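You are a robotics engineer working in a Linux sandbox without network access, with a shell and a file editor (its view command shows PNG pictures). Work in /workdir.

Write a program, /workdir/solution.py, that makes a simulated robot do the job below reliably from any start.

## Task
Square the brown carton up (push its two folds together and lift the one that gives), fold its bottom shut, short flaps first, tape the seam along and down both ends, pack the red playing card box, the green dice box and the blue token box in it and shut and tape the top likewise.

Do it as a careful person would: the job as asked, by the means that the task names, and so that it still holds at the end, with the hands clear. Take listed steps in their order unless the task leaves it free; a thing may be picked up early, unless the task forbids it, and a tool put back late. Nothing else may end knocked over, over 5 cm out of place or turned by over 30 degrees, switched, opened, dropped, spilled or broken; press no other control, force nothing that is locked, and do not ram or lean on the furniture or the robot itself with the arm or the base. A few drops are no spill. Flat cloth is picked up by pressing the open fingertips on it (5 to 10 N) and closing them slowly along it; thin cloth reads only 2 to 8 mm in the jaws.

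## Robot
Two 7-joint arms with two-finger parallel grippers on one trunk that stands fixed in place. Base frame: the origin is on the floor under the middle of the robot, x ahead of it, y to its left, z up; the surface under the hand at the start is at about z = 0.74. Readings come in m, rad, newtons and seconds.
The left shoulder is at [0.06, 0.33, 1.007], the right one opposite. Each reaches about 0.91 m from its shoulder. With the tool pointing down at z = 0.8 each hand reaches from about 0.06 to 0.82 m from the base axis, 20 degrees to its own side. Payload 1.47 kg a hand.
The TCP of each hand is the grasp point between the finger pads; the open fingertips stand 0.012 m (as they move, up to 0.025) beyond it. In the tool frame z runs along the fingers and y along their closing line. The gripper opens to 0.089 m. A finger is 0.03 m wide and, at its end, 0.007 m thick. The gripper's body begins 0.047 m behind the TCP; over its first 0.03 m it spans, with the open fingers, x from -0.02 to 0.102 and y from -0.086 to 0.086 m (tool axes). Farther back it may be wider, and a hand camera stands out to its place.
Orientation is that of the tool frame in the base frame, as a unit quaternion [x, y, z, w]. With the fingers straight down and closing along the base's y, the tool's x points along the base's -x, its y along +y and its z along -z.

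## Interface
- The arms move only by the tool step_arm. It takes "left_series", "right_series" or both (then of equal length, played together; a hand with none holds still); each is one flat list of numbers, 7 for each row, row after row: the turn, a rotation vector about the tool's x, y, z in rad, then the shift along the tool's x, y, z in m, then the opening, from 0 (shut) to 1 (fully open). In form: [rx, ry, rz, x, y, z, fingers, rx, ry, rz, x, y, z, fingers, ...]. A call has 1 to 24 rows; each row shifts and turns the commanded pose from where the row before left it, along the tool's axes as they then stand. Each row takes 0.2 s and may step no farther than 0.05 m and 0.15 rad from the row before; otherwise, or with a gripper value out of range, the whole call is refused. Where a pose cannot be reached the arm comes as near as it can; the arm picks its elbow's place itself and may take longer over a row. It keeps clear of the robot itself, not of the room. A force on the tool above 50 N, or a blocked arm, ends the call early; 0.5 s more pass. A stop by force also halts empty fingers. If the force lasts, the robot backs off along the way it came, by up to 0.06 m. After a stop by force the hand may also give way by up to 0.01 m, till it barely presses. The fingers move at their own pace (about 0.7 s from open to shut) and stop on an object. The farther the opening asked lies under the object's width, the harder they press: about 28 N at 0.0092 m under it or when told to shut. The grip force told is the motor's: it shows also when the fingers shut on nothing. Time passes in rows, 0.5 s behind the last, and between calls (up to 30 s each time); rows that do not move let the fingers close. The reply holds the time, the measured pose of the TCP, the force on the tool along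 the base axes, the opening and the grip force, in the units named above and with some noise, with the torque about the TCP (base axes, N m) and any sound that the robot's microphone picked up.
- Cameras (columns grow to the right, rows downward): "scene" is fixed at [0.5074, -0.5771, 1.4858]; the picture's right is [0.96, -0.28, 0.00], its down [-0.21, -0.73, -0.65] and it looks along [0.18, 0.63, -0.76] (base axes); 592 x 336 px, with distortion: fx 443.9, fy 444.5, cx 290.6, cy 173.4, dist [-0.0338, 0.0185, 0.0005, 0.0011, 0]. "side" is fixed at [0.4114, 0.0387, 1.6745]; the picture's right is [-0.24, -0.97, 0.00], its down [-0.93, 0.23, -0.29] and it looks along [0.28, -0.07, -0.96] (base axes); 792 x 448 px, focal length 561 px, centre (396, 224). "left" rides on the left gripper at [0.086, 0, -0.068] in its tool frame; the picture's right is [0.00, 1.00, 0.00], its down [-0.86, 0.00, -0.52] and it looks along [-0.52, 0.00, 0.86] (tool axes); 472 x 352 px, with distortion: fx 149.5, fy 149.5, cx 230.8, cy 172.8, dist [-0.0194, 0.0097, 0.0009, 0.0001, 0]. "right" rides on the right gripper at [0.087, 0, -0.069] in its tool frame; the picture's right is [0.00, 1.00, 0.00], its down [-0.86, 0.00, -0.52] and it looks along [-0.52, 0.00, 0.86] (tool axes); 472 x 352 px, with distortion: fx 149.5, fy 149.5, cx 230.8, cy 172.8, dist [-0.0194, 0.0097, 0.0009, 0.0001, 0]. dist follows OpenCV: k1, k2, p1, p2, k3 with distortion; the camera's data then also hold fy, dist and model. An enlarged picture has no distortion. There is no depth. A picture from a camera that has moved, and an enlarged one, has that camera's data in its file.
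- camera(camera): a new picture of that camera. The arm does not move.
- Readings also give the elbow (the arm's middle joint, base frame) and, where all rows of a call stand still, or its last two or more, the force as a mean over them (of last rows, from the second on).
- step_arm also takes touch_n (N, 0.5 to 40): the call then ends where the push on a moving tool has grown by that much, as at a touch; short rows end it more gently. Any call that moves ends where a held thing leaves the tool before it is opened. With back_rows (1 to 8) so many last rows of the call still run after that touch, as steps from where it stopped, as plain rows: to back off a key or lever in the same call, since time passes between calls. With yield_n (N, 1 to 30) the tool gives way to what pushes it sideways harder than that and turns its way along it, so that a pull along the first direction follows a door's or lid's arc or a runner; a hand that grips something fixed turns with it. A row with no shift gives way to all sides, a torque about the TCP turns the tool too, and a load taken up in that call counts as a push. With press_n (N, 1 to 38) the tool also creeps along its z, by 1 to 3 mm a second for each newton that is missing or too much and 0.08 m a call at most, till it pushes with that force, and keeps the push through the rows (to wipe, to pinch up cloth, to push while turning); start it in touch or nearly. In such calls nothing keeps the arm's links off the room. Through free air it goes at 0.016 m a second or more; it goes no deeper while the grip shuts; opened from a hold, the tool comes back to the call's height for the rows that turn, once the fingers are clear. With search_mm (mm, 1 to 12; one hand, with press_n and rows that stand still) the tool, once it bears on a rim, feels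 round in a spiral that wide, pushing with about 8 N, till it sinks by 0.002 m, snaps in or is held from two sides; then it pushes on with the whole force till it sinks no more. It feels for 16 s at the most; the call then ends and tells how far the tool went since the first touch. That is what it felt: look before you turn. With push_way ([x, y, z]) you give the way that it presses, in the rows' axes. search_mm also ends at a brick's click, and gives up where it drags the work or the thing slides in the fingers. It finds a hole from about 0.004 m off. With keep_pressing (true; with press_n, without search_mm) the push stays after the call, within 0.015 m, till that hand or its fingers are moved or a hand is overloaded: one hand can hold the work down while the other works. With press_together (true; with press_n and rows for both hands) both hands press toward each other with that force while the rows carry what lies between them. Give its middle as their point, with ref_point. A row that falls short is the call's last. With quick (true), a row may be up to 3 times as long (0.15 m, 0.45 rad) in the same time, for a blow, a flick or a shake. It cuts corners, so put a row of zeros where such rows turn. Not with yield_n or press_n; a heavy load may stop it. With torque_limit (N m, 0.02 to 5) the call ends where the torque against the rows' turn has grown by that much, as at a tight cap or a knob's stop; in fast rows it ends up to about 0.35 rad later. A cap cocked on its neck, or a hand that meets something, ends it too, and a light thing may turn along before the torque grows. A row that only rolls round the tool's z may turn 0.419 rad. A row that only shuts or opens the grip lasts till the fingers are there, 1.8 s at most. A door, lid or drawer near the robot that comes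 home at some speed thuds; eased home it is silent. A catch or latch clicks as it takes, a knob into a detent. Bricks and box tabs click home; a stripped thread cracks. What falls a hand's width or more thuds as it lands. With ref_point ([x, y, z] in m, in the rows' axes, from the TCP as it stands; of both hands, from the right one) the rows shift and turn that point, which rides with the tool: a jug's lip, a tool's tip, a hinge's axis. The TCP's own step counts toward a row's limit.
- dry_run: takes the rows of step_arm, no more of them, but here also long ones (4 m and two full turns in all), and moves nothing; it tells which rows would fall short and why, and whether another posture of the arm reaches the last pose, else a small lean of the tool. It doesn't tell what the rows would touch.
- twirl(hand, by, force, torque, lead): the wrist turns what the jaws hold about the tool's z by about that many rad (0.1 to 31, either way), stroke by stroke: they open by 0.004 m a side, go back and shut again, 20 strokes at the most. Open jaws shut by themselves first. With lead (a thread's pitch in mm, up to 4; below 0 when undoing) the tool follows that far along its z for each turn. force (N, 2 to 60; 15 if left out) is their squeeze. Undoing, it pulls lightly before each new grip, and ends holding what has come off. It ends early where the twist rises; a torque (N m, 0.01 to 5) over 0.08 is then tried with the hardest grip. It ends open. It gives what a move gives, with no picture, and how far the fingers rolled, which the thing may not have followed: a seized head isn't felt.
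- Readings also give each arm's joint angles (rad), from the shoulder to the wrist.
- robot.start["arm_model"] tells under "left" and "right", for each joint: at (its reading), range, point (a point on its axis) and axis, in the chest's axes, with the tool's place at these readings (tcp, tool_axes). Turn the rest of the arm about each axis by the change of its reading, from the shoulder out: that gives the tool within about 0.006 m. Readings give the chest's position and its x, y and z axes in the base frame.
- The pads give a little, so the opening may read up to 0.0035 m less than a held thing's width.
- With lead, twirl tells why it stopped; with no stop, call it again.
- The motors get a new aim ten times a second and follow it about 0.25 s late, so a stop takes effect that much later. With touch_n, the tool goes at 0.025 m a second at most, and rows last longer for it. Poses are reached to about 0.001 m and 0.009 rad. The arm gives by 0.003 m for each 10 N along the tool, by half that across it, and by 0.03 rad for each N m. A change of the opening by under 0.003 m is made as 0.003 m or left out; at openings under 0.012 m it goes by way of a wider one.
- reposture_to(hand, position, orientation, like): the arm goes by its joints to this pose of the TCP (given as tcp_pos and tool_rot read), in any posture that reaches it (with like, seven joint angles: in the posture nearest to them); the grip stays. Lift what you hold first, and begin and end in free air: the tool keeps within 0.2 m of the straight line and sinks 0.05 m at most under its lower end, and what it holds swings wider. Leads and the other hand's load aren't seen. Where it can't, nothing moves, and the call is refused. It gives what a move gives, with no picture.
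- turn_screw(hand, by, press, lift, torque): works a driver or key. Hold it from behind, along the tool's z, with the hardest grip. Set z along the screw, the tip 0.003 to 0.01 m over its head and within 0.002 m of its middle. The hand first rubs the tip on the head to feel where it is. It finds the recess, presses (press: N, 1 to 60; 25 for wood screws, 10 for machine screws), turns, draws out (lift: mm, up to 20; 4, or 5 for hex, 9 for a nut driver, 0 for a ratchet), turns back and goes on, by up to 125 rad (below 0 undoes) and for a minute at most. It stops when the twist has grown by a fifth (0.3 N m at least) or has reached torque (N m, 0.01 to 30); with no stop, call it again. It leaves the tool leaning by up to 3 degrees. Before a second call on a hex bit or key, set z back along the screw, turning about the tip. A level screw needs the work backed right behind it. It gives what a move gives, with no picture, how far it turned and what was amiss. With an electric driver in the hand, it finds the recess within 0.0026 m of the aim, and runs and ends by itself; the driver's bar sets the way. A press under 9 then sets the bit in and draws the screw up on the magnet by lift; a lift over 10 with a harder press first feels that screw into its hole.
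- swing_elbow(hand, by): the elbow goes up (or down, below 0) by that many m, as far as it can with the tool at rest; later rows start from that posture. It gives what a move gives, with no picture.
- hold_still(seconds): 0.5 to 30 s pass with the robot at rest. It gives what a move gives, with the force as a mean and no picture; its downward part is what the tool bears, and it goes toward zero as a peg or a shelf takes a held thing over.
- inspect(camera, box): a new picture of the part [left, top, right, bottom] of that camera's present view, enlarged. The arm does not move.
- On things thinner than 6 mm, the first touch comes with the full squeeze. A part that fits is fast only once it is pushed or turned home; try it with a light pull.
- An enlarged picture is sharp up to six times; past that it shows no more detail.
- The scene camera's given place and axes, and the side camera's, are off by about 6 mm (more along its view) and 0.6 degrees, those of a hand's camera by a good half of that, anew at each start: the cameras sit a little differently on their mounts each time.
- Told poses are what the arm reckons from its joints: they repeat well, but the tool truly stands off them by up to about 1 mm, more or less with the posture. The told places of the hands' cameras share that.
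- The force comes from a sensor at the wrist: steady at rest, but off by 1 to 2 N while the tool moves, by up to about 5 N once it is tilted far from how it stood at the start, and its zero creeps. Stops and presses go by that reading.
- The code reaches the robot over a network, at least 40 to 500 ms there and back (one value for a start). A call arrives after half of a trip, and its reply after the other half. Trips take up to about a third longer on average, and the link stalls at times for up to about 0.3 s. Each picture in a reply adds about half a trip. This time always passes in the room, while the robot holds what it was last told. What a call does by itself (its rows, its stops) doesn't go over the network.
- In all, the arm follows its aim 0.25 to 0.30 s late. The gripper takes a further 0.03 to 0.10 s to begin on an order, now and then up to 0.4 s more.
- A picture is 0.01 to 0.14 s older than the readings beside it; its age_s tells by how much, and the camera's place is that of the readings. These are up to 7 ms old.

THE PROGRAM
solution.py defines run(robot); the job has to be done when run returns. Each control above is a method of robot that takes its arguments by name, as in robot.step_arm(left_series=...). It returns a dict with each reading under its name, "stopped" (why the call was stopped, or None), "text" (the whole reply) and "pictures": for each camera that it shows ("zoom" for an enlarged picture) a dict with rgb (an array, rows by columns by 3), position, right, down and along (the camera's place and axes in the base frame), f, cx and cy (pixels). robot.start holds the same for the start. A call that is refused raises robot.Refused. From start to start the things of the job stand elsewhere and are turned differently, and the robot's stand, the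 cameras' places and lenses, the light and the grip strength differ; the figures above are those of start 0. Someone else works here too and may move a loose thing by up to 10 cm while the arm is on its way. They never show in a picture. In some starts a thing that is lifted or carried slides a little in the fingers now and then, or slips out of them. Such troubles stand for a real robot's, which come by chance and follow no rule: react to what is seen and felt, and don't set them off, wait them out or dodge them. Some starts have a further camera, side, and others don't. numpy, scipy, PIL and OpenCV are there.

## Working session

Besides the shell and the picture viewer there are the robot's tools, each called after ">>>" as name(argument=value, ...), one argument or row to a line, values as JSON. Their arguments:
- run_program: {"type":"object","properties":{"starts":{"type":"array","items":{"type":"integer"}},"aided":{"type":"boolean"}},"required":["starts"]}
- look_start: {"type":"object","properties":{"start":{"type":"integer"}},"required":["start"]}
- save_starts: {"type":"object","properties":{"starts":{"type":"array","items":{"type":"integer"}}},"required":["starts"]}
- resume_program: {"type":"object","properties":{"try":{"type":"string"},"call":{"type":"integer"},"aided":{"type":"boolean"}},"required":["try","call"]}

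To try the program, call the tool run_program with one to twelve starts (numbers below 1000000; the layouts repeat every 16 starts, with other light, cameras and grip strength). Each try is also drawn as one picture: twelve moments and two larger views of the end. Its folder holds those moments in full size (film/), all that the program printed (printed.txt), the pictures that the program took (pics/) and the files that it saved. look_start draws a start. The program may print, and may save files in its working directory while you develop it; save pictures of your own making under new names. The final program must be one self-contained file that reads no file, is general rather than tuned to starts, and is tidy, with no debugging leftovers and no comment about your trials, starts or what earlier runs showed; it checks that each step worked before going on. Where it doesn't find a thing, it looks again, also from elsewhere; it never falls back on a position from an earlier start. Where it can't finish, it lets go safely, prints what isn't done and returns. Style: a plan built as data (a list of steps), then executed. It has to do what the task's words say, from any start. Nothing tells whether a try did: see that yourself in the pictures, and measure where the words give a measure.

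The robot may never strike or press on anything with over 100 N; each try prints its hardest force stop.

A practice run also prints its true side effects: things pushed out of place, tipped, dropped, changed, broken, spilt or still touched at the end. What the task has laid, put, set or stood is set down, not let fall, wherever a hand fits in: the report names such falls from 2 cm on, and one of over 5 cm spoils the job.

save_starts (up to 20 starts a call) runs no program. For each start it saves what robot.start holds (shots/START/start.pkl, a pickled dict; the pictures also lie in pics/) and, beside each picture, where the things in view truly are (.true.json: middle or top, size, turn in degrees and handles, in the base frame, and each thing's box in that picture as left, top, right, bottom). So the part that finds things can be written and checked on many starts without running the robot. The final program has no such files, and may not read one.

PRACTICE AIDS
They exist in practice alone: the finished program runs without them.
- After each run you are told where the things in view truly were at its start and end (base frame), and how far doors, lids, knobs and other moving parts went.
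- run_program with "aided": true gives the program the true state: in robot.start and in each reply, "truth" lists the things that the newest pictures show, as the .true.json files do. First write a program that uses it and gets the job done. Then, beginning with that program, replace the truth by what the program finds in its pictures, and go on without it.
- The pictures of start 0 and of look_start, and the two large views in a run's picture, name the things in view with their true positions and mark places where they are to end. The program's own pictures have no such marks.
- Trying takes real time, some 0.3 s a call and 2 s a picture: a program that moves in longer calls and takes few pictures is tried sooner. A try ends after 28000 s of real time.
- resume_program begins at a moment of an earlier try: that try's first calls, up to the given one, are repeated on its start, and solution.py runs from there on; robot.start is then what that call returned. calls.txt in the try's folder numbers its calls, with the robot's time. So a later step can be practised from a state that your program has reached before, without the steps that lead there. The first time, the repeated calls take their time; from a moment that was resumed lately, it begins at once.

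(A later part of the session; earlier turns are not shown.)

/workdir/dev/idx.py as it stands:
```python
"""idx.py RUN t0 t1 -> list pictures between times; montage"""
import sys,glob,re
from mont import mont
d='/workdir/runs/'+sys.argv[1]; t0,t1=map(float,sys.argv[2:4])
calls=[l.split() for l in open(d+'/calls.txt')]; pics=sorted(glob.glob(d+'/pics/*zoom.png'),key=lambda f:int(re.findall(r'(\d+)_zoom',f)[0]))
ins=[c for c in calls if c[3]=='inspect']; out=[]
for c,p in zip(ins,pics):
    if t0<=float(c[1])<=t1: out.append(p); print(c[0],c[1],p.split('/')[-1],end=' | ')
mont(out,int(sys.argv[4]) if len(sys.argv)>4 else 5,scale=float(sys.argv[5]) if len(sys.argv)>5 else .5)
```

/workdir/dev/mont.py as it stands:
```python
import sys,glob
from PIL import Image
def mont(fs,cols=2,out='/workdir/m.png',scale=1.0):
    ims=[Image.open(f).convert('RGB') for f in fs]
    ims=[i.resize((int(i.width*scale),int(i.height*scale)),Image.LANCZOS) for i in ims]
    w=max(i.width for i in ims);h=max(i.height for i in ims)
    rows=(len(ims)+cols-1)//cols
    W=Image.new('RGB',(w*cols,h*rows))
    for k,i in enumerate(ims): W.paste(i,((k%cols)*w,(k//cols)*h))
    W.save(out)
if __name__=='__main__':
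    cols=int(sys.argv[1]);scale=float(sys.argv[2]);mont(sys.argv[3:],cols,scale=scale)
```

View /workdir/m1.png

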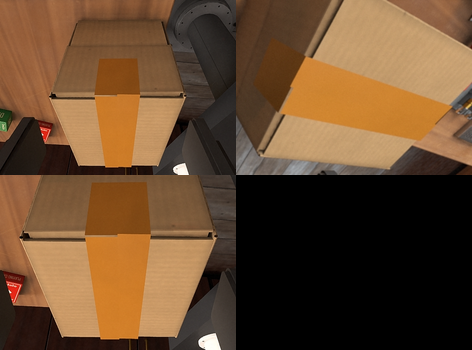

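View /workdir/m2.png

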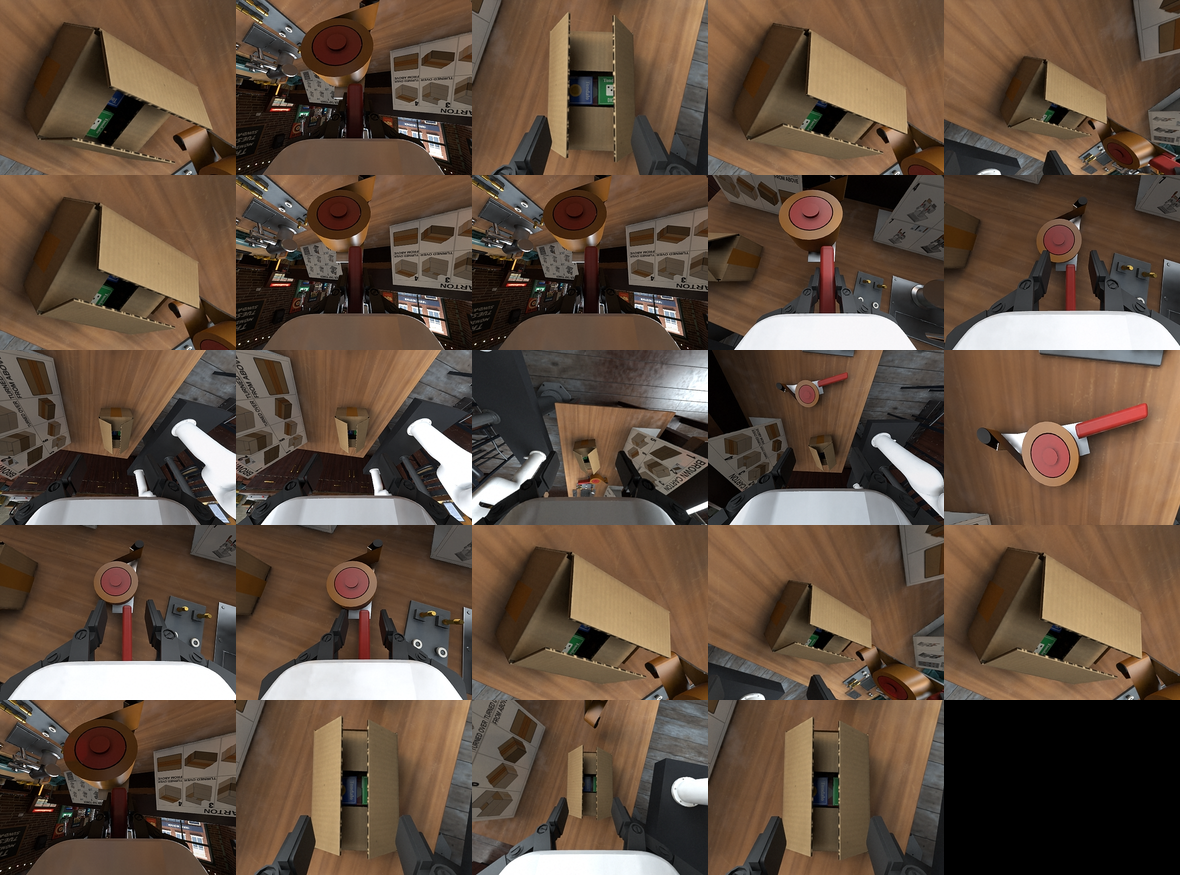

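```bash
cd /workdir/dev; python idx.py 094_start99 700 985 5 .5; cp ../m.png ../m1.png; echo; awk '$2>740' ../runs/094_start99/calls.txt | awk '{printf "%s:%s:%s ",$1,$2,substr($4,1,4)}'; echo; echo; python idx.py 094_start103 900 1100 5 .5; cp ../m.png ../m2.png; echo;  awk '$2>960' ../runs/094_start103/calls.txt | awk '{printf "%s:%s:%s ",$1,$2,substr($4,1,4)}'
```

```text
385 760.2 435_zoom.png | 386 760.7 436_zoom.png | 391 772.6 442_zoom.png | 398 786.6 449_zoom.png | 399 787.8 450_zoom.png | 403 800.5 454_zoom.png | 417 847.4 469_zoom.png | 418 848.5 470_zoom.png | 421 854.6 473_zoom.png | 422 854.8 474_zoom.png | 423 860.1 475_zoom.png | 426 867.6 479_zoom.png | 438 902.7 491_zoom.png | 439 903.8 492_zoom.png | 442 911.4 496_zoom.png | 443 911.6 497_zoom.png | 444 916.7 498_zoom.png | 447 924.2 501_zoom.png | 463 976.8 518_zoom.png | 
376:740.6:step 377:742.2:step 378:743.9:step 379:746.0:step 380:747.2:step 381:748.4:step 382:753.9:step 383:755.4:step 384:760.1:step 385:760.2:insp 386:760.7:insp 387:764.2:repo 388:765.9:step 389:771.7:step 390:772.5:step 391:772.6:insp 392:776.2:step 393:777.2:step 394:778.5:step 395:783.0:step 396:783.8:step 397:786.5:step 398:786.6:insp 399:787.8:insp 400:793.0:step 401:798.5:step 402:800.4:step 403:800.5:insp 404:803.6:step 405:811.6:step 406:812.8:step 407:818.3:step 408:820.1:step 409:822.4:step 410:828.0:step 411:833.5:step 412:836.7:step 413:842.1:step 414:843.9:step 415:845.2:step 416:847.3:step 417:847.4:insp 418:848.5:insp 419:850.8:step 420:854.5:step 421:854.6:insp 422:854.8:insp 423:860.1:insp 424:863.8:step 425:867.5:step 426:867.6:insp 427:869.9:step 428:877.0:step 429:878.3:step 430:883.8:step 431:887.8:step 432:890.0:step 433:894.2:step 434:897.1:step 435:899.8:step 436:901.1:step 437:902.6:step 438:902.7:insp 439:903.8:insp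 440:908.5:repo 441:911.3:step 442:911.4:insp 443:911.6:insp 444:916.7:insp 445:920.4:step 446:924.1:step 447:924.2:insp 448:926.7:step 449:933.8:step 450:935.1:step 451:940.6:step 452:943.7:step 453:945.9:step 454:951.0:step 455:953.6:step 456:959.1:step 457:964.6:step 458:965.9:step 459:970.3:step 460:972.3:step 461:974.4:step 462:976.7:step 463:976.8:insp 464:979.4:step 465:982.6:repo 466:984.7:step 467:988.4:step 468:988.5:insp 469:988.6:insp 470:989.2:insp 471:989.4:insp 472:990.9:step 

431 970.3 485_zoom.png | 432 971.3 486_zoom.png | 436 981.8 490_zoom.png | 441 992.7 495_zoom.png | 445 1002.3 499_zoom.png | 454 1028.0 509_zoom.png | 457 1034.3 512_zoom.png | 473 1089.1 529_zoom.png | 
428:963.2:step 429:965.0:step 430:969.9:step 431:970.3:insp 432:971.3:insp 433:974.5:step 434:980.3:step 435:981.4:step 436:981.8:insp 437:986.5:step 438:988.4:step 439:989.9:step 440:992.4:step 441:992.7:insp 442:995.1:step 443:999.1:step 444:1002.0:step 445:1002.3:insp 446:1005.0:step 447:1012.3:step 448:1013.8:step 449:1019.5:step 450:1023.4:step 451:1024.8:step 452:1026.6:step 453:1027.7:step 454:1028.0:insp 455:1031.1:step 456:1034.0:step 457:1034.3:insp 458:1037.0:step 459:1044.2:step 460:1045.5:step 461:1051.2:step 462:1054.9:step 463:1057.2:step 464:1061.8:step 465:1064.7:step 466:1070.4:step 467:1076.1:step 468:1077.6:step 469:1082.3:step 470:1084.5:step 471:1086.0:step 472:1088.7:step 473:1089.1:insp 474:1092.9:step 475:1096.8:step 476:1101.5:step 477:1101.9:insp 478:1102.4:insp 479:1103.4:insp 480:1103.9:insp 481:1105.8:step 
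```

View /workdir/m1.png

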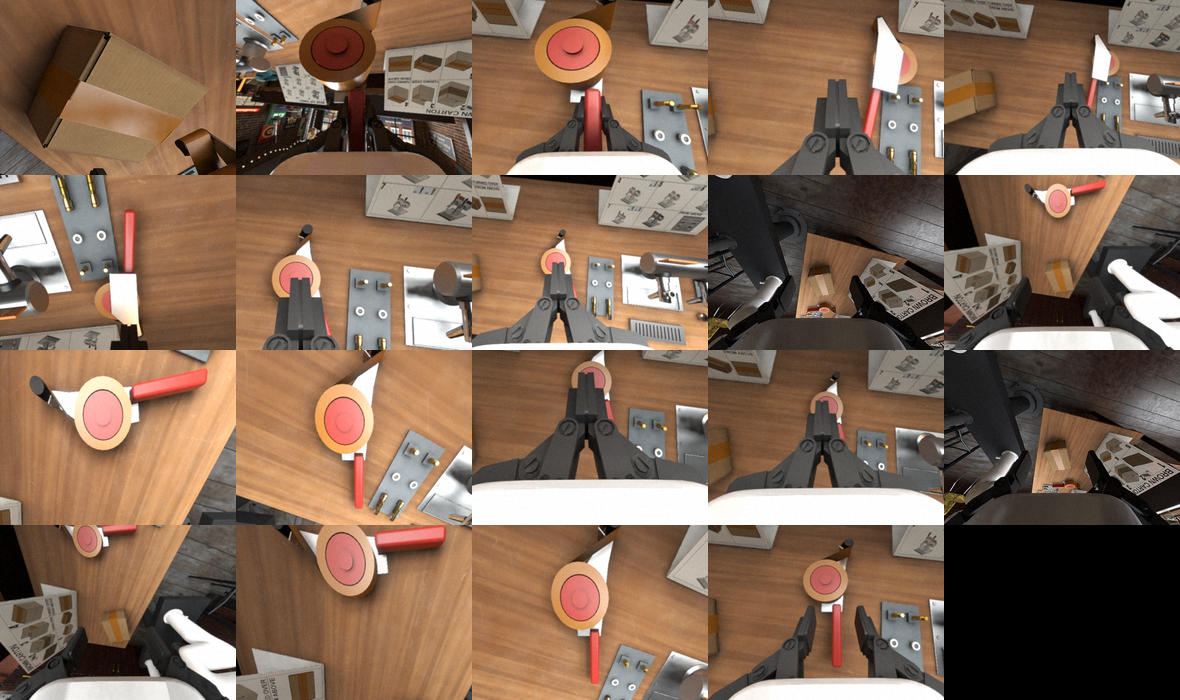

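View /workdir/m2.png

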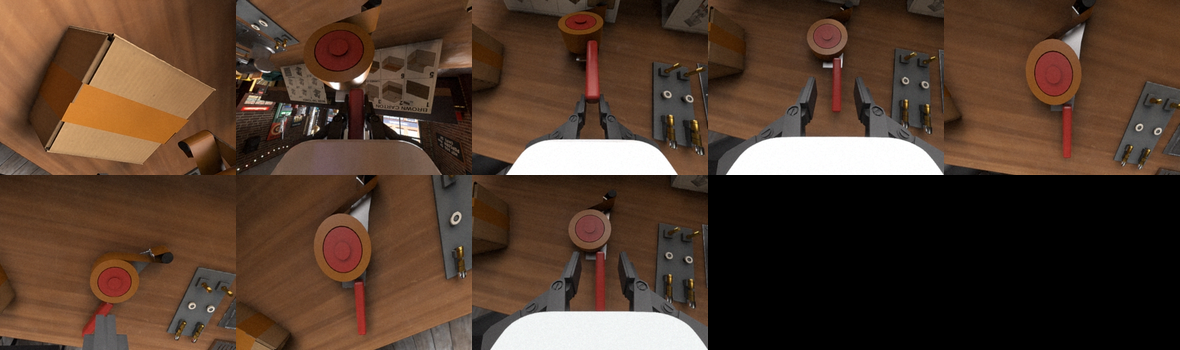

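>>> run_program(
  starts=[104,105,106,107,108,109,110,111],
)

```text
start 104: the program ran to its end; ended at 736 s after 381 calls; force stops 0; side effects: none; picture: runs/095_start104/film.png
truly, at the start (base frame, m): brown carton middle [0.566, -0.185, 0.742], turned -101.0 degrees; red playing card box middle [0.6, -0.012, 0.75], turned 71.0 degrees; brown carton inside top [0.527, -0.178, 0.813], turned -101.0 degrees; green dice box middle [0.805, -0.021, 0.758], turned -66.0 degrees; blue token box middle [0.711, 0.013, 0.756], turned 79.0 degrees; brown carton back bottom flap middle [0.46, -0.307, 0.751], turned to 0.0 degrees (shut 90.0, open 0.0); brown carton back wall middle [0.54, -0.322, 0.751], turned to 178.0 degrees (shut 90.0, open 0.0); brown carton back top flap middle [0.62, -0.337, 0.751], turned to 0.0 degrees (shut 90.0, open 0.0); brown carton front bottom flap middle [0.486, -0.17, 0.742], turned to 0.0 degrees (shut 90.0, open 0.0); brown carton left bottom flap middle [0.495, -0.141, 0.748], turned to 0.0 degrees (shut 90.0, open 0.0); brown carton left wall middle [0.571, -0.155, 0.748], turned to 2.0 degrees (shut 90.0, open 0.0); red tape gun middle [0.585, -0.622, 0.769], turned -5.0 degrees; brown carton front top flap middle [0.645, -0.2, 0.742], turned to 0.0 degrees (shut 90.0, open 0.0); brown carton left top flap middle [0.647, -0.17, 0.748], turned to 0.0 degrees (shut 90.0, open 0.0)
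truly, at the end (base frame, m): brown carton middle [0.534, -0.271, 0.885], turned -90.0 degrees; red playing card box middle [0.6, -0.012, 0.75], turned 71.0 degrees; brown carton inside top [0.574, -0.271, 0.814], turned -90.0 degrees; green dice box middle [0.805, -0.021, 0.758], turned -66.0 degrees; blue token box middle [0.711, 0.013, 0.756], turned 79.0 degrees; brown carton front top flap middle [0.453, -0.272, 0.885], turned to 0.1 degrees (shut 90.0, open 0.0); brown carton right top flap middle [0.457, -0.371, 0.814], turned to -0.0 degrees (shut 90.0, open 0.0); brown carton left top flap middle [0.456, -0.167, 0.814], turned to -0.0 degrees (shut 90.0, open 0.0); brown carton right wall middle [0.535, -0.371, 0.813], turned to 92.1 degrees (shut 90.0, open 0.0); brown carton left wall middle [0.534, -0.167, 0.814], turned to 92.1 degrees (shut 90.0, open 0.0); brown carton front bottom flap middle [0.58, -0.271, 0.85], turned to 90.1 degrees (shut 90.0, open 0.0); brown carton right bottom flap middle [0.577, -0.335, 0.815], turned to 89.8 degrees (shut 90.0, open 0.0); brown carton left bottom flap middle [0.576, -0.202, 0.812], turned to 89.8 degrees (shut 90.0, open 0.0); brown carton back bottom flap middle [0.58, -0.266, 0.777], turned to 90.1 degrees (shut 90.0, open 0.0); brown carton back top flap middle [0.453, -0.266, 0.743], turned to 1.2 degrees (shut 90.0, open 0.0); brown carton back wall middle [0.534, -0.266, 0.742], turned to 87.9 degrees (shut 90.0, open 0.0)
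truly, parts that move: brown carton back bottom flap turns from 90 (shut) to 0 (open) degrees: 0 at the start, 0 to 90.3 on the way, 90.1 at the end; brown carton back wall turns from 90 (shut) to 0 (open) degrees: 178 at the start, 45.2 to 178 on the way, 87.9 at the end; brown carton back top flap turns from 90 (shut) to 0 (open) degrees: 0 at the start, -0.1 to 3.8 on the way, 1.2 at the end; brown carton front bottom flap turns from 90 (shut) to 0 (open) degrees: 0 at the start, 0 to 90.4 on the way, 90.1 at the end; brown carton left bottom flap turns from 90 (shut) to 0 (open) degrees: 0 at the start, 0 to 165.5 on the way, 89.8 at the end; brown carton left wall turns from 90 (shut) to 0 (open) degrees: 2 at the start, 2 to 134.8 on the way, 92.1 at the end; brown carton front top flap turns from 90 (shut) to 0 (open) degrees: 0 at the start, -1.8 to 1.5 on the way, 0.1 at the end; brown carton left top flap turns from 90 (shut) to 0 (open) degrees: 0 at the start, 0 to 0 on the way, -0 at the end
tape the bottom: the arm finds no way to its next posture
tape the bottom: the arm finds no way to its next posture
stand it upright: the carton has not rolled over
stand it upright: the carton has not rolled over
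stand it upright: the carton has not rolled over
stand it upright: the carton has not rolled over
stand it upright: the carton has not rolled over
stand it upright: the carton has not rolled over
Not done: stand it upright; spread the top's long flaps; pack the red playing card box; pack the green dice box; pack the blue token box; fold the top's short flaps; fold the top's long flaps; take the tape gun again; tape the top; put the gun back for good; look the top over; take the hands clear

start 105: the program ran to its end; ended at 2039 s after 570 calls; force stops 0; side effects: prize tape gun on the floor; picture: runs/095_start105/film.png
truly, at the start (base frame, m): red playing card box middle [0.437, 0.085, 0.75], turned 177.0 degrees; brown carton inside top [0.515, -0.085, 0.813], turned -97.0 degrees; green dice box middle [0.586, 0.078, 0.758], turned -167.0 degrees; blue token box middle [0.704, 0.138, 0.756], turned 75.0 degrees; brown carton back bottom flap middle [0.455, -0.219, 0.751], turned to 0.0 degrees (shut 90.0, open 0.0); brown carton front bottom flap middle [0.473, -0.08, 0.742], turned to 0.0 degrees (shut 90.0, open 0.0); brown carton left bottom flap middle [0.481, -0.051, 0.748], turned to 0.0 degrees (shut 90.0, open 0.0); brown carton right bottom flap middle [0.455, -0.249, 0.744], turned to -0.0 degrees (shut 90.0, open 0.0); brown carton back wall middle [0.536, -0.229, 0.751], turned to 178.0 degrees (shut 90.0, open 0.0); brown carton left wall middle [0.558, -0.061, 0.748], turned to 2.0 degrees (shut 90.0, open 0.0); brown carton right wall middle [0.532, -0.259, 0.744], turned to 2.0 degrees (shut 90.0, open 0.0); brown carton back top flap middle [0.616, -0.24, 0.751], turned to 0.0 degrees (shut 90.0, open 0.0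); brown carton left top flap middle [0.635, -0.071, 0.748], turned to 0.0 degrees (shut 90.0, open 0.0); brown carton front top flap middle [0.634, -0.101, 0.742], turned to 0.0 degrees (shut 90.0, open 0.0); brown carton right top flap middle [0.609, -0.269, 0.744], turned to -0.0 degrees (shut 90.0, open 0.0)
truly, at the end (base frame, m): brown carton middle [0.563, -0.217, 0.787], turned -78.0 degrees; red playing card box middle [0.494, -0.231, 0.754], turned 102.0 degrees; brown carton inside top [0.492, -0.232, 0.748], turned -78.0 degrees; green dice box middle [0.455, -0.238, 0.782], turned 102.0 degrees; blue token box middle [0.523, -0.225, 0.779], turned 102.0 degrees; brown carton left top flap middle [0.477, -0.166, 0.829], turned to 90.0 degrees (shut 90.0, open 0.0); brown carton back top flap middle [0.456, -0.237, 0.833], turned to 90.3 degrees (shut 90.0, open 0.0); brown carton left wall middle [0.47, -0.131, 0.787], turned to 91.1 degrees (shut 90.0, open 0.0); brown carton front top flap middle [0.528, -0.225, 0.833], turned to 90.3 degrees (shut 90.0, open 0.0); brown carton back wall middle [0.422, -0.245, 0.787], turned to 88.9 degrees (shut 90.0, open 0.0); brown carton right top flap middle [0.507, -0.295, 0.829], turned to 90.0 degrees (shut 90.0, open 0.0); brown carton left bottom flap middle [0.477, -0.166, 0.745], turned to 89.7 degrees (shut 90.0, open 0.0); valve spool middle [0.564, -0.667, 0.764], turned -87.0 degrees; valve spool middle [0.561, -0.615, 0.764], turned -87.0 degrees; brown carton back bottom flap middle [0.456, -0.237, 0.742], turned to 90.0 degrees (shut 90.0, open 0.0); brown carton front bottom flap middle [0.528, -0.225, 0.742], turned to 90.0 degrees (shut 90.0, open 0.0)
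truly, parts that move: brown carton back bottom flap turns from 90 (shut) to 0 (open) degrees: 0 at the start, 0 to 90.4 on the way, 90 at the end; brown carton front bottom flap turns from 90 (shut) to 0 (open) degrees: 0 at the start, 0 to 90.4 on the way, 90 at the end; brown carton left bottom flap turns from 90 (shut) to 0 (open) degrees: 0 at the start, 0 to 164.2 on the way, 89.7 at the end; brown carton right bottom flap turns from 90 (shut) to 0 (open) degrees: -0 at the start, -0 to 166.1 on the way, 89.7 at the end; brown carton back wall turns from 90 (shut) to 0 (open) degrees: 178 at the start, 45.3 to 178 on the way, 88.9 at the end; brown carton left wall turns from 90 (shut) to 0 (open) degrees: 2 at the start, 2 to 134.7 on the way, 91.1 at the end; brown carton right wall turns from 90 (shut) to 0 (open) degrees: 2 at the start, 2 to 134.7 on the way, 91.1 at the end; brown carton back top flap turns from 90 (shut) to 0 (open) degrees: 0 at the start, -99.4 to 90.4 on the way, 90.3 at the end
pack the red playing card box: the red playing card box is not between the fingers
pack the blue token box: the blue token box is not between the fingers
tape the top: the tape gun is not between the fingers
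put the gun back for good: not found: tape gun
put the gun back for good: not found: tape gun
put the gun back for good: not found: tape gun
put the gun back for good: not found: tape gun
put the gun back for good: not found: tape gun
put the gun back for good: not found: tape gun
Not done: put the gun back for good; look the top over; take the hands clear

start 106: the program ran to its end; ended at 742 s after 350 calls; force stops 0; side effects: prize cards was dropped, not set down; picture: runs/095_start106/film.png
truly, at the start (base frame, m): brown carton middle [0.502, -0.204, 0.742], turned -112.0 degrees; red playing card box middle [0.503, -0.025, 0.75], turned 31.0 degrees; brown carton inside top [0.465, -0.189, 0.813], turned -112.0 degrees; green dice box middle [0.72, -0.207, 0.758], turned 66.0 degrees; blue token box middle [0.663, -0.098, 0.756], turned 173.0 degrees; brown carton back top flap middle [0.525, -0.364, 0.751], turned to 0.0 degrees (shut 90.0, open 0.0); brown carton back wall middle [0.45, -0.334, 0.751], turned to 178.0 degrees (shut 90.0, open 0.0); brown carton back bottom flap middle [0.374, -0.304, 0.751], turned to 0.0 degrees (shut 90.0, open 0.0); brown carton left bottom flap middle [0.441, -0.147, 0.748], turned to 0.0 degrees (shut 90.0, open 0.0); brown carton front top flap middle [0.577, -0.234, 0.742], turned to 0.0 degrees (shut 90.0, open 0.0); red tape gun middle [0.589, -0.605, 0.769], turned 15.0 degrees; brown carton left wall middle [0.513, -0.176, 0.748], turned to 2.0 degrees (shut 90.0, open 0.0); brown carton front bottom flap middle [0.426, -0.174, 0.742], turned to 0.0 degrees (shut 90.0, open 0.0); brown carton left top flap middle [0.585, -0.205, 0.748], turned to 0.0 degrees (shut 90.0, open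 0.0); leaflet middle [0.912, -0.365, 0.873], turned -99.0 degrees
truly, at the end (base frame, m): brown carton middle [0.538, -0.285, 0.787], turned -86.0 degrees; red playing card box middle [0.453, -0.063, 0.75], turned 91.0 degrees; brown carton inside top [0.466, -0.289, 0.748], turned -86.0 degrees; green dice box middle [0.72, -0.207, 0.758], turned 66.0 degrees; blue token box middle [0.663, -0.098, 0.756], turned 173.0 degrees; brown carton right top flap middle [0.473, -0.389, 0.865], turned to -0.0 degrees (shut 90.0, open 0.0); brown carton left top flap middle [0.459, -0.186, 0.865], turned to 0.8 degrees (shut 90.0, open 0.0); brown carton right wall middle [0.472, -0.389, 0.787], turned to 91.4 degrees (shut 90.0, open 0.0); brown carton left wall middle [0.459, -0.186, 0.787], turned to 91.4 degrees (shut 90.0, open 0.0); brown carton back top flap middle [0.366, -0.292, 0.856], turned to -51.0 degrees (shut 90.0, open 0.0); brown carton front top flap middle [0.566, -0.283, 0.854], turned to -53.4 degrees (shut 90.0, open 0.0); brown carton back wall middle [0.394, -0.29, 0.787], turned to 88.6 degrees (shut 90.0, open 0.0); brown carton left bottom flap middle [0.461, -0.221, 0.746], turned to 89.9 degrees (shut 90.0, open 0.0); brown carton front bottom flap middle [0.502, -0.287, 0.742], turned to 90.2 degrees (shut 90.0, open 0.0); brown carton back bottom flap middle [0.43, -0.288, 0.742], turned to 90.2 degrees (shut 90.0, open 0.0); red tape gun middle [0.589, -0.607, 0.769], turned 15.0 degrees
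truly, parts that move: brown carton back top flap turns from 90 (shut) to 0 (open) degrees: 0 at the start, -100.9 to 3.1 on the way, -51 at the end; brown carton back wall turns from 90 (shut) to 0 (open) degrees: 178 at the start, 45 to 178 on the way, 88.6 at the end; brown carton back bottom flap turns from 90 (shut) to 0 (open) degrees: 0 at the start, 0 to 90.3 on the way, 90.2 at the end; brown carton left bottom flap turns from 90 (shut) to 0 (open) degrees: 0 at the start, 0 to 164.2 on the way, 89.9 at the end; brown carton front top flap turns from 90 (shut) to 0 (open) degrees: 0 at the start, -104.5 to 1.2 on the way, -53.4 at the end; brown carton left wall turns from 90 (shut) to 0 (open) degrees: 2 at the start, 2 to 135 on the way, 91.4 at the end; brown carton front bottom flap turns from 90 (shut) to 0 (open) degrees: 0 at the start, 0 to 90.4 on the way, 90.2 at the end; brown carton left top flap turns from 90 (shut) to 0 (open) degrees: 0 at the start, 0 to 0.8 on the way, 0.8 at the end
pack the red playing card box: the red playing card box is not between the fingers
pack the red playing card box: the red playing card box is not between the fingers
pack the red playing card box: the red playing card box meets something on its way down
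pack the red playing card box: the red playing card box meets something on its way down
pack the red playing card box: the red playing card box meets something on its way down
pack the red playing card box: the red playing card box meets something on its way down
put down what the hands hold: the red playing card box is not between the fingers
Not done: pack the red playing card box; pack the green dice box; pack the blue token box; fold the top's short flaps; fold the top's long flaps; take the tape gun again; tape the top; put the gun back for good; look the top over; take the hands clear

start 107: the program ran to its end; ended at 1286 s after 546 calls; force stops 0; side effects: tt spool0 was pushed out of place; tt spool1 was pushed out of place; picture: runs/095_start107/film.png
truly, at the start (base frame, m): red playing card box middle [0.428, -0.037, 0.75], turned 155.0 degrees; brown carton inside top [0.642, -0.154, 0.813], turned -91.0 degrees; green dice box middle [0.652, 0.015, 0.758], turned 151.0 degrees; blue token box middle [0.779, 0.001, 0.756], turned -75.0 degrees; brown carton left bottom flap middle [0.604, -0.123, 0.748], turned to 0.0 degrees (shut 90.0, open 0.0); brown carton back bottom flap middle [0.597, -0.293, 0.751], turned to 0.0 degrees (shut 90.0, open 0.0); brown carton front bottom flap middle [0.6, -0.153, 0.742], turned to 0.0 degrees (shut 90.0, open 0.0); brown carton left wall middle [0.682, -0.125, 0.748], turned to 2.0 degrees (shut 90.0, open 0.0); brown carton back wall middle [0.679, -0.295, 0.751], turned to 178.0 degrees (shut 90.0, open 0.0); brown carton left top flap middle [0.759, -0.126, 0.748], turned to 0.0 degrees (shut 90.0, open 0.0)
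truly, at the end (base frame, m): brown carton middle [0.538, -0.234, 0.787], turned -78.0 degrees; red playing card box middle [0.472, -0.251, 0.755], turned 102.0 degrees; brown carton inside top [0.468, -0.248, 0.748], turned -78.0 degrees; green dice box middle [0.431, -0.257, 0.783], turned -168.0 degrees; blue token box middle [0.498, -0.242, 0.781], turned -79.0 degrees; brown carton right top flap middle [0.481, -0.315, 0.829], turned to 90.0 degrees (shut 90.0, open 0.0); brown carton left top flap middle [0.456, -0.185, 0.829], turned to 90.0 degrees (shut 90.0, open 0.0); brown carton back top flap middle [0.433, -0.259, 0.833], turned to 90.3 degrees (shut 90.0, open 0.0); brown carton front top flap middle [0.504, -0.241, 0.833], turned to 90.3 degrees (shut 90.0, open 0.0); brown carton right wall middle [0.489, -0.35, 0.787], turned to 88.4 degrees (shut 90.0, open 0.0); brown carton left wall middle [0.448, -0.15, 0.787], turned to 88.4 degrees (shut 90.0, open 0.0); brown carton back wall middle [0.399, -0.266, 0.787], turned to 91.6 degrees (shut 90.0, open 0.0); brown carton left bottom flap middle [0.456, -0.185, 0.745], turned to 89.7 degrees (shut 90.0, open 0.0); red tape gun middle [0.563, -0.544, 0.769], turned -5.0 degrees; brown carton back bottom flap middle [0.433, -0.259, 0.742], turned to 90.0 degrees (shut 90.0, open 0.0); brown carton front bottom flap middle [0.504, -0.241, 0.742], turned to 90.0 degrees (shut 90.0, open 0.0)
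truly, parts that move: brown carton left bottom flap turns from 90 (shut) to 0 (open) degrees: 0 at the start, 0 to 166.2 on the way, 89.7 at the end; brown carton back bottom flap turns from 90 (shut) to 0 (open) degrees: 0 at the start, 0 to 90.3 on the way, 90 at the end; brown carton front bottom flap turns from 90 (shut) to 0 (open) degrees: 0 at the start, 0 to 90.4 on the way, 90 at the end; brown carton left wall turns from 90 (shut) to 0 (open) degrees: 2 at the start, 2 to 135 on the way, 88.4 at the end; brown carton back wall turns from 90 (shut) to 0 (open) degrees: 178 at the start, 45 to 178 on the way, 91.6 at the end; brown carton left top flap turns from 90 (shut) to 0 (open) degrees: 0 at the start, 0 to 167 on the way, 90 at the end; brown carton back top flap turns from 90 (shut) to 0 (open) degrees: 0 at the start, -100.3 to 90.4 on the way, 90.3 at the end; brown carton front top flap turns from 90 (shut) to 0 (open) degrees: 0 at the start, -101.1 to 90.3 on the way, 90.3 at the end
tape the bottom: the roller does not bear on the carton
tape the bottom: the tape gun is not between the fingers
tape the bottom: the tape gun is not where it was
The carton is packed and taped.

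start 108: the program ran to its end; ended at 1368 s after 288 calls; force stops 0; side effects: prize tape gun on the floor; picture: runs/095_start108/film.png
truly, at the start (base frame, m): brown carton middle [0.565, -0.1, 0.742], turned -63.0 degrees; red playing card box middle [0.437, 0.129, 0.75], turned 11.0 degrees; brown carton inside top [0.53, -0.119, 0.813], turned -63.0 degrees; green dice box middle [0.557, 0.087, 0.758], turned 60.0 degrees; blue token box middle [0.654, 0.13, 0.756], turned -141.0 degrees; brown carton left bottom flap middle [0.482, -0.109, 0.748], turned to 0.0 degrees (shut 90.0, open 0.0); brown carton front bottom flap middle [0.493, -0.138, 0.742], turned to 0.0 degrees (shut 90.0, open 0.0); brown carton left wall middle [0.551, -0.074, 0.748], turned to 2.0 degrees (shut 90.0, open 0.0); brown carton back bottom flap middle [0.557, -0.262, 0.751], turned to 0.0 degrees (shut 90.0, open 0.0); brown carton back wall middle [0.629, -0.225, 0.751], turned to 178.0 degrees (shut 90.0, open 0.0); brown carton left top flap middle [0.62, -0.038, 0.748], turned to 0.0 degrees (shut 90.0, open 0.0); brown carton front top flap middle [0.637, -0.063, 0.742], turned to 0.0 degrees (shut 90.0, open 0.0); brown carton back top flap middle [0.702, -0.187, 0.751], turned to 0.0 degrees (shut 90.0, open 0.0); red tape gun middle [0.658, -0.417, 0.769], turned -3.0 degrees
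truly, at the end (base frame, m): brown carton middle [0.393, -0.219, 0.856], turned -75.0 degrees; red playing card box middle [0.437, 0.129, 0.75], turned 11.0 degrees; brown carton inside top [0.462, -0.2, 0.896], turned -75.0 degrees; green dice box middle [0.557, 0.087, 0.758], turned 60.0 degrees; blue token box middle [0.654, 0.13, 0.756], turned -141.0 degrees; brown carton left bottom flap middle [0.445, -0.135, 0.9], turned to 87.0 degrees (shut 90.0, open 0.0); brown carton front bottom flap middle [0.416, -0.213, 0.929], turned to 42.1 degrees (shut 90.0, open 0.0); brown carton back bottom flap middle [0.508, -0.185, 0.929], turned to 41.8 degrees (shut 90.0, open 0.0); brown carton left wall middle [0.435, -0.101, 0.856], turned to 91.0 degrees (shut 90.0, open 0.0); brown carton right bottom flap middle [0.479, -0.263, 0.9], turned to 87.0 degrees (shut 90.0, open 0.0); brown carton back wall middle [0.531, -0.179, 0.856], turned to 89.0 degrees (shut 90.0, open 0.0); brown carton left top flap middle [0.435, -0.101, 0.779], turned to 0.0 degrees (shut 90.0, open 0.0); brown carton right wall middle [0.489, -0.297, 0.856], turned to 91.0 degrees (shut 90.0, open 0.0); brown carton front top flap middle [0.393, -0.219, 0.775], turned to 0.9 degrees (shut 90.0, open 0.0); brown carton back top flap middle [0.53, -0.179, 0.775], turned to 0.3 degrees (shut 90.0, open 0.0); valve spool middle [0.569, -0.66, 0.764], turned -82.0 degrees
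truly, parts that move: brown carton left bottom flap turns from 90 (shut) to 0 (open) degrees: 0 at the start, 0 to 163.7 on the way, 87 at the end; brown carton front bottom flap turns from 90 (shut) to 0 (open) degrees: 0 at the start, 0 to 84.6 on the way, 42.1 at the end; brown carton left wall turns from 90 (shut) to 0 (open) degrees: 2 at the start, 2 to 135 on the way, 91 at the end; brown carton back bottom flap turns from 90 (shut) to 0 (open) degrees: 0 at the start, 0 to 84 on the way, 41.8 at the end; brown carton back wall turns from 90 (shut) to 0 (open) degrees: 178 at the start, 45 to 178 on the way, 89 at the end; brown carton left top flap turns from 90 (shut) to 0 (open) degrees: 0 at the start, 0 to 0 on the way, 0 at the end; brown carton front top flap turns from 90 (shut) to 0 (open) degrees: 0 at the start, 0 to 1 on the way, 0.9 at the end; brown carton back top flap turns from 90 (shut) to 0 (open) degrees: 0 at the start, 0 to 0.3 on the way, 0.3 at the end
take the tape gun: the tape gun is not between the fingers
tape the bottom: the tape gun is not between the fingers
tape the bottom: not found: tape gun
tape the bottom: not found: tape gun
tape the bottom: not found: tape gun
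tape the bottom: not found: tape gun
tape the bottom: not found: tape gun
Not done: tape the bottom; put the gun back; look the bottom over; lay the carton on its side; stand it upright; spread the top's long flaps; pack the red playing card box; pack the green dice box; pack the blue token box; fold the top's short flaps; fold the top's long flaps; take the tape gun again; tape the top; put the gun back for good; look the top over; take the hands clear

start 109: the program ran to its end; ended at 1272 s after 543 calls; force stops 0; side effects: none; picture: runs/095_start109/film.png
truly, at the start (base frame, m): red playing card box middle [0.392, -0.042, 0.75], turned 166.0 degrees; brown carton inside top [0.502, -0.193, 0.813], turned -171.0 degrees; green dice box middle [0.515, -0.038, 0.758], turned 166.0 degrees; blue token box middle [0.654, 0.0, 0.756], turned 64.0 degrees; brown carton left bottom flap middle [0.526, -0.151, 0.748], turned to 0.0 degrees (shut 90.0, open 0.0); brown carton front bottom flap middle [0.496, -0.152, 0.742], turned to 0.0 degrees (shut 90.0, open 0.0); brown carton back wall middle [0.371, -0.255, 0.751], turned to 178.0 degrees (shut 90.0, open 0.0); brown carton back top flap middle [0.384, -0.335, 0.751], turned to 0.0 degrees (shut 90.0, open 0.0); brown carton back bottom flap middle [0.357, -0.174, 0.751], turned to 0.0 degrees (shut 90.0, open 0.0); brown carton right bottom flap middle [0.328, -0.183, 0.744], turned to -0.0 degrees (shut 90.0, open 0.0); brown carton front top flap middle [0.522, -0.312, 0.742], turned to 0.0 degrees (shut 90.0, open 0.0); brown carton left wall middle [0.538, -0.227, 0.748], turned to 2.0 degrees (shut 90.0, open 0.0); brown carton left top flap middle [0.551, -0.304, 0.748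], turned to 0.0 degrees (shut 90.0, open 0.0); red tape gun middle [0.484, -0.534, 0.769], turned 15.0 degrees
truly, at the end (base frame, m): brown carton middle [0.52, -0.219, 0.787], turned -72.0 degrees; red playing card box middle [0.46, -0.235, 0.753], turned -73.0 degrees; brown carton inside top [0.452, -0.241, 0.748], turned -72.0 degrees; green dice box middle [0.413, -0.251, 0.781], turned 108.0 degrees; blue token box middle [0.482, -0.229, 0.779], turned 107.0 degrees; brown carton right top flap middle [0.472, -0.301, 0.829], turned to 90.0 degrees (shut 90.0, open 0.0); brown carton left top flap middle [0.43, -0.176, 0.829], turned to 90.0 degrees (shut 90.0, open 0.0); brown carton front top flap middle [0.486, -0.23, 0.833], turned to 90.3 degrees (shut 90.0, open 0.0); brown carton back top flap middle [0.416, -0.247, 0.833], turned to 90.3 degrees (shut 90.0, open 0.0); brown carton right wall middle [0.482, -0.336, 0.787], turned to 91.9 degrees (shut 90.0, open 0.0); brown carton left wall middle [0.42, -0.142, 0.787], turned to 91.9 degrees (shut 90.0, open 0.0); brown carton back wall middle [0.382, -0.258, 0.787], turned to 88.1 degrees (shut 90.0, open 0.0); red tape gun middle [0.485, -0.534, 0.769], turned 15.0 degrees; brown carton right bottom flap middle [0.472, -0.301, 0.745], turned to 89.7 degrees (shut 90.0, open 0.0); brown carton left bottom flap middle [0.43, -0.176, 0.745], turned to 89.7 degrees (shut 90.0, open 0.0); brown carton front bottom flap middle [0.486, -0.23, 0.742], turned to 90.0 degrees (shut 90.0, open 0.0)
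truly, parts that move: brown carton left bottom flap turns from 90 (shut) to 0 (open) degrees: 0 at the start, 0 to 165.2 on the way, 89.7 at the end; brown carton front bottom flap turns from 90 (shut) to 0 (open) degrees: 0 at the start, 0 to 90.4 on the way, 90 at the end; brown carton back wall turns from 90 (shut) to 0 (open) degrees: 178 at the start, 45 to 178 on the way, 88.1 at the end; brown carton back top flap turns from 90 (shut) to 0 (open) degrees: 0 at the start, -101.1 to 90.4 on the way, 90.3 at the end; brown carton back bottom flap turns from 90 (shut) to 0 (open) degrees: 0 at the start, 0 to 90.3 on the way, 90 at the end; brown carton right bottom flap turns from 90 (shut) to 0 (open) degrees: -0 at the start, -0 to 166.4 on the way, 89.7 at the end; brown carton front top flap turns from 90 (shut) to 0 (open) degrees: 0 at the start, -101.6 to 90.4 on the way, 90.3 at the end; brown carton left wall turns from 90 (shut) to 0 (open) degrees: 2 at the start, 2 to 135 on the way, 91.9 at the end
pack the red playing card box: the red playing card box is not between the fingers
pack the red playing card box: the red playing card box is not where it was
take the tape gun again: the tape gun is not between the fingers
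take the tape gun again: a hand cannot reach its place
take the tape gun again: a hand cannot reach its place
take the tape gun again: the tape gun's handle is not between the fingers
The carton is packed and taped.

start 110: the program ran to its end; ended at 893 s after 448 calls; force stops 0; side effects: tt washer0 tipped; tt washer0 was pushed out of place; picture: runs/095_start110/film.png
truly, at the start (base frame, m): brown carton middle [0.485, -0.122, 0.742], turned -60.0 degrees; red playing card box middle [0.495, 0.088, 0.75], turned 79.0 degrees; brown carton inside top [0.451, -0.141, 0.813], turned -60.0 degrees; green dice box middle [0.609, 0.093, 0.758], turned -105.0 degrees; blue token box middle [0.709, 0.042, 0.756], turned 151.0 degrees; brown carton back bottom flap middle [0.484, -0.283, 0.751], turned to 0.0 degrees (shut 90.0, open 0.0); brown carton front bottom flap middle [0.415, -0.162, 0.742], turned to 0.0 degrees (shut 90.0, open 0.0); brown carton left bottom flap middle [0.403, -0.134, 0.748], turned to 0.0 degrees (shut 90.0, open 0.0); brown carton back wall middle [0.555, -0.243, 0.751], turned to 178.0 degrees (shut 90.0, open 0.0); brown carton left top flap middle [0.537, -0.057, 0.748], turned to 0.0 degrees (shut 90.0, open 0.0); brown carton left wall middle [0.47, -0.095, 0.748], turned to 2.0 degrees (shut 90.0, open 0.0); brown carton front top flap middle [0.556, -0.081, 0.742], turned to 0.0 degrees (shut 90.0, open 0.0); brown carton back top flap middle [0.625, -0.203, 0.751], turned to 0.0 degrees (shut 90.0, open 0.0); red tape gun middle [0.568, -0.526, 0.769], turned -6.0 degrees
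truly, at the end (base frame, m): brown carton middle [0.526, -0.184, 0.787], turned -70.0 degrees; red playing card box middle [0.457, -0.208, 0.753], turned 110.0 degrees; brown carton inside top [0.458, -0.208, 0.748], turned -70.0 degrees; green dice box middle [0.422, -0.22, 0.781], turned 20.0 degrees; blue token box middle [0.489, -0.197, 0.779], turned 110.0 degrees; brown carton right top flap middle [0.481, -0.269, 0.829], turned to 90.0 degrees (shut 90.0, open 0.0); brown carton left top flap middle [0.434, -0.145, 0.829], turned to 90.0 degrees (shut 90.0, open 0.0); brown carton front top flap middle [0.492, -0.196, 0.833], turned to 90.3 degrees (shut 90.0, open 0.0); brown carton back top flap middle [0.423, -0.218, 0.833], turned to 90.3 degrees (shut 90.0, open 0.0); brown carton right wall middle [0.492, -0.303, 0.787], turned to 91.0 degrees (shut 90.0, open 0.0); brown carton left wall middle [0.423, -0.111, 0.787], turned to 91.0 degrees (shut 90.0, open 0.0); brown carton back wall middle [0.39, -0.23, 0.787], turned to 89.0 degrees (shut 90.0, open 0.0); brown carton left bottom flap middle [0.434, -0.145, 0.745], turned to 89.7 degrees (shut 90.0, open 0.0); red tape gun middle [0.567, -0.527, 0.769], turned -6.0 degrees; brown carton front bottom flap middle [0.492, -0.196, 0.742], turned to 90.0 degrees (shut 90.0, open 0.0); brown carton back bottom flap middle [0.423, -0.218, 0.742], turned to 90.0 degrees (shut 90.0, open 0.0)
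truly, parts that move: brown carton back bottom flap turns from 90 (shut) to 0 (open) degrees: 0 at the start, 0 to 90.3 on the way, 90 at the end; brown carton front bottom flap turns from 90 (shut) to 0 (open) degrees: 0 at the start, 0 to 90.3 on the way, 90 at the end; brown carton left bottom flap turns from 90 (shut) to 0 (open) degrees: 0 at the start, 0 to 164.7 on the way, 89.7 at the end; brown carton back wall turns from 90 (shut) to 0 (open) degrees: 178 at the start, 45.1 to 178 on the way, 89 at the end; brown carton left top flap turns from 90 (shut) to 0 (open) degrees: 0 at the start, 0 to 166.3 on the way, 90 at the end; brown carton left wall turns from 90 (shut) to 0 (open) degrees: 2 at the start, 2 to 134.9 on the way, 91 at the end; brown carton front top flap turns from 90 (shut) to 0 (open) degrees: 0 at the start, -103.2 to 90.3 on the way, 90.3 at the end; brown carton back top flap turns from 90 (shut) to 0 (open) degrees: 0 at the start, -101.6 to 90.4 on the way, 90.3 at the end
take the tape gun: the tape gun is not between the fingers
pack the red playing card box: the red playing card box is not where it was
The carton is packed and taped.

start 111: the program ran to its end; ended at 1101 s after 495 calls; force stops 0; side effects: none; picture: runs/095_start111/film.png
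truly, at the start (base frame, m): brown carton middle [0.652, -0.109, 0.742], turned -75.0 degrees; red playing card box middle [0.536, 0.126, 0.75], turned 7.0 degrees; brown carton inside top [0.614, -0.12, 0.813], turned -75.0 degrees; green dice box middle [0.484, 0.013, 0.758], turned -42.0 degrees; blue token box middle [0.668, 0.133, 0.756], turned 62.0 degrees; brown carton left bottom flap middle [0.57, -0.101, 0.748], turned to 0.0 degrees (shut 90.0, open 0.0); brown carton front bottom flap middle [0.574, -0.131, 0.742], turned to 0.1 degrees (shut 90.0, open 0.0); brown carton back bottom flap middle [0.611, -0.266, 0.751], turned to 0.0 degrees (shut 90.0, open 0.0); brown carton right bottom flap middle [0.623, -0.294, 0.744], turned to -0.0 degrees (shut 90.0, open 0.0); brown carton left wall middle [0.644, -0.08, 0.748], turned to 2.0 degrees (shut 90.0, open 0.0); brown carton back wall middle [0.69, -0.244, 0.751], turned to 178.0 degrees (shut 90.0, open 0.0); brown carton right wall middle [0.698, -0.273, 0.744], turned to 2.0 degrees (shut 90.0, open 0.0); brown carton left top flap middle [0.719, -0.06, 0.748], turned to 0.0 degrees (shut 90.0, open 0.0); brown carton front top flap middle [0.731, -0.087, 0.742], turned to 0.0 degrees (shut 90.0, open 0.0)
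truly, at the end (base frame, m): brown carton middle [0.596, -0.167, 0.787], turned -75.0 degrees; red playing card box middle [0.525, -0.185, 0.753], turned -75.0 degrees; brown carton inside top [0.527, -0.186, 0.748], turned -75.0 degrees; green dice box middle [0.492, -0.193, 0.781], turned 105.0 degrees; blue token box middle [0.556, -0.176, 0.779], turned 105.0 degrees; brown carton right top flap middle [0.544, -0.247, 0.829], turned to 90.0 degrees (shut 90.0, open 0.0); brown carton left top flap middle [0.508, -0.12, 0.829], turned to 90.0 degrees (shut 90.0, open 0.0); brown carton front top flap middle [0.562, -0.177, 0.833], turned to 90.3 degrees (shut 90.0, open 0.0); brown carton back top flap middle [0.49, -0.19, 0.833], turned to 90.3 degrees (shut 90.0, open 0.0); brown carton right wall middle [0.552, -0.282, 0.787], turned to 91.8 degrees (shut 90.0, open 0.0); brown carton left wall middle [0.5, -0.085, 0.787], turned to 91.8 degrees (shut 90.0, open 0.0); brown carton back wall middle [0.456, -0.2, 0.787], turned to 88.2 degrees (shut 90.0, open 0.0); red tape gun middle [0.634, -0.44, 0.769], turned -12.0 degrees; brown carton left bottom flap middle [0.508, -0.12, 0.745], turned to 89.7 degrees (shut 90.0, open 0.0); brown carton front bottom flap middle [0.562, -0.177, 0.742], turned to 90.0 degrees (shut 90.0, open 0.0); brown carton back bottom flap middle [0.49, -0.19, 0.742], turned to 90.0 degrees (shut 90.0, open 0.0)
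truly, parts that move: brown carton left bottom flap turns from 90 (shut) to 0 (open) degrees: 0 at the start, 0 to 165.8 on the way, 89.7 at the end; brown carton front bottom flap turns from 90 (shut) to 0 (open) degrees: 0.1 at the start, 0.1 to 90.4 on the way, 90 at the end; brown carton back bottom flap turns from 90 (shut) to 0 (open) degrees: 0 at the start, 0 to 90.3 on the way, 90 at the end; brown carton right bottom flap turns from 90 (shut) to 0 (open) degrees: -0 at the start, -0 to 165.1 on the way, 89.7 at the end; brown carton left wall turns from 90 (shut) to 0 (open) degrees: 2 at the start, 2 to 134.8 on the way, 91.8 at the end; brown carton back wall turns from 90 (shut) to 0 (open) degrees: 178 at the start, 45.2 to 178 on the way, 88.2 at the end; brown carton right wall turns from 90 (shut) to 0 (open) degrees: 2 at the start, 2 to 134.8 on the way, 91.8 at the end; brown carton left top flap turns from 90 (shut) to 0 (open) degrees: 0 at the start, 0 to 163.7 on the way, 90 at the end
take the tape gun: the tape gun is not between the fingers
stand it upright: the carton has not rolled over
pack the red playing card box: the red playing card box is not between the fingers
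pack the blue token box: the blue token box is not between the fingers
The carton is packed and taped.
```

```bash
cd /workdir/dev; diff <(sed -n '/^def gun_way/,/^def on_tail/p;/^def take_gun/,/^def lay_strip/p' solution_075.py | head -70) <(sed -n '/^def gun_way/,/^def on_tail/p;/^def take_gun/,/^def lay_strip/p' solution_094.py) | cut -c1-170
```

```text
39c39
<     seize_handle(bench, "gun", on_gun(bench.places["gun"]))
---
>     seize_gun(bench, "gun", on_gun(bench.places["gun"]), HANDLE_WIDTH)
44,70c44
< def tape(bench):
<     """With the left hand holding the flaps down, rolls one strip up the right end, along the seam and down the left end."""
<     take_gun(bench)
<     rig, stance = bench.rig, bench.stance
<     ready = way_to_carton(bench)[-1]
<     rig.rise(ready.pos[2] - TABLE, ["right"])
<     rig.approach((-5, 65), right=[ready, *strip_way(bench)])
<     place = bench.view_carton(["left"])
<     held = bench.in_hand("right", GUN_GRASP)
<     push = ROLLER_FORCE
< 
<     def gun(*where):
<         return taping(place, stance, held, *where)
< 
<     def left(hold, grip, gap):
<         return on_lid(place, stance, *hold, grip, gap)
< 
<     def roll_along(way):
<         nonlocal push
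<         for *where, facing in way:
<             if facing is None:
<                 rig.move(step=0.007, right=gun(*where))
<                 push = ROLLER_FORCE
<                 continue
<             for _ in range(4):
<                 rig.move(step=0.007, turn=0.06, rest=2, right=gun(*where, facing, push))
<                 missing = ROLLER_FORCE - rig.force("right") @ (Z * cos(facing) + place.along * sin(facing))
---
> def lay_strip(bench):
```

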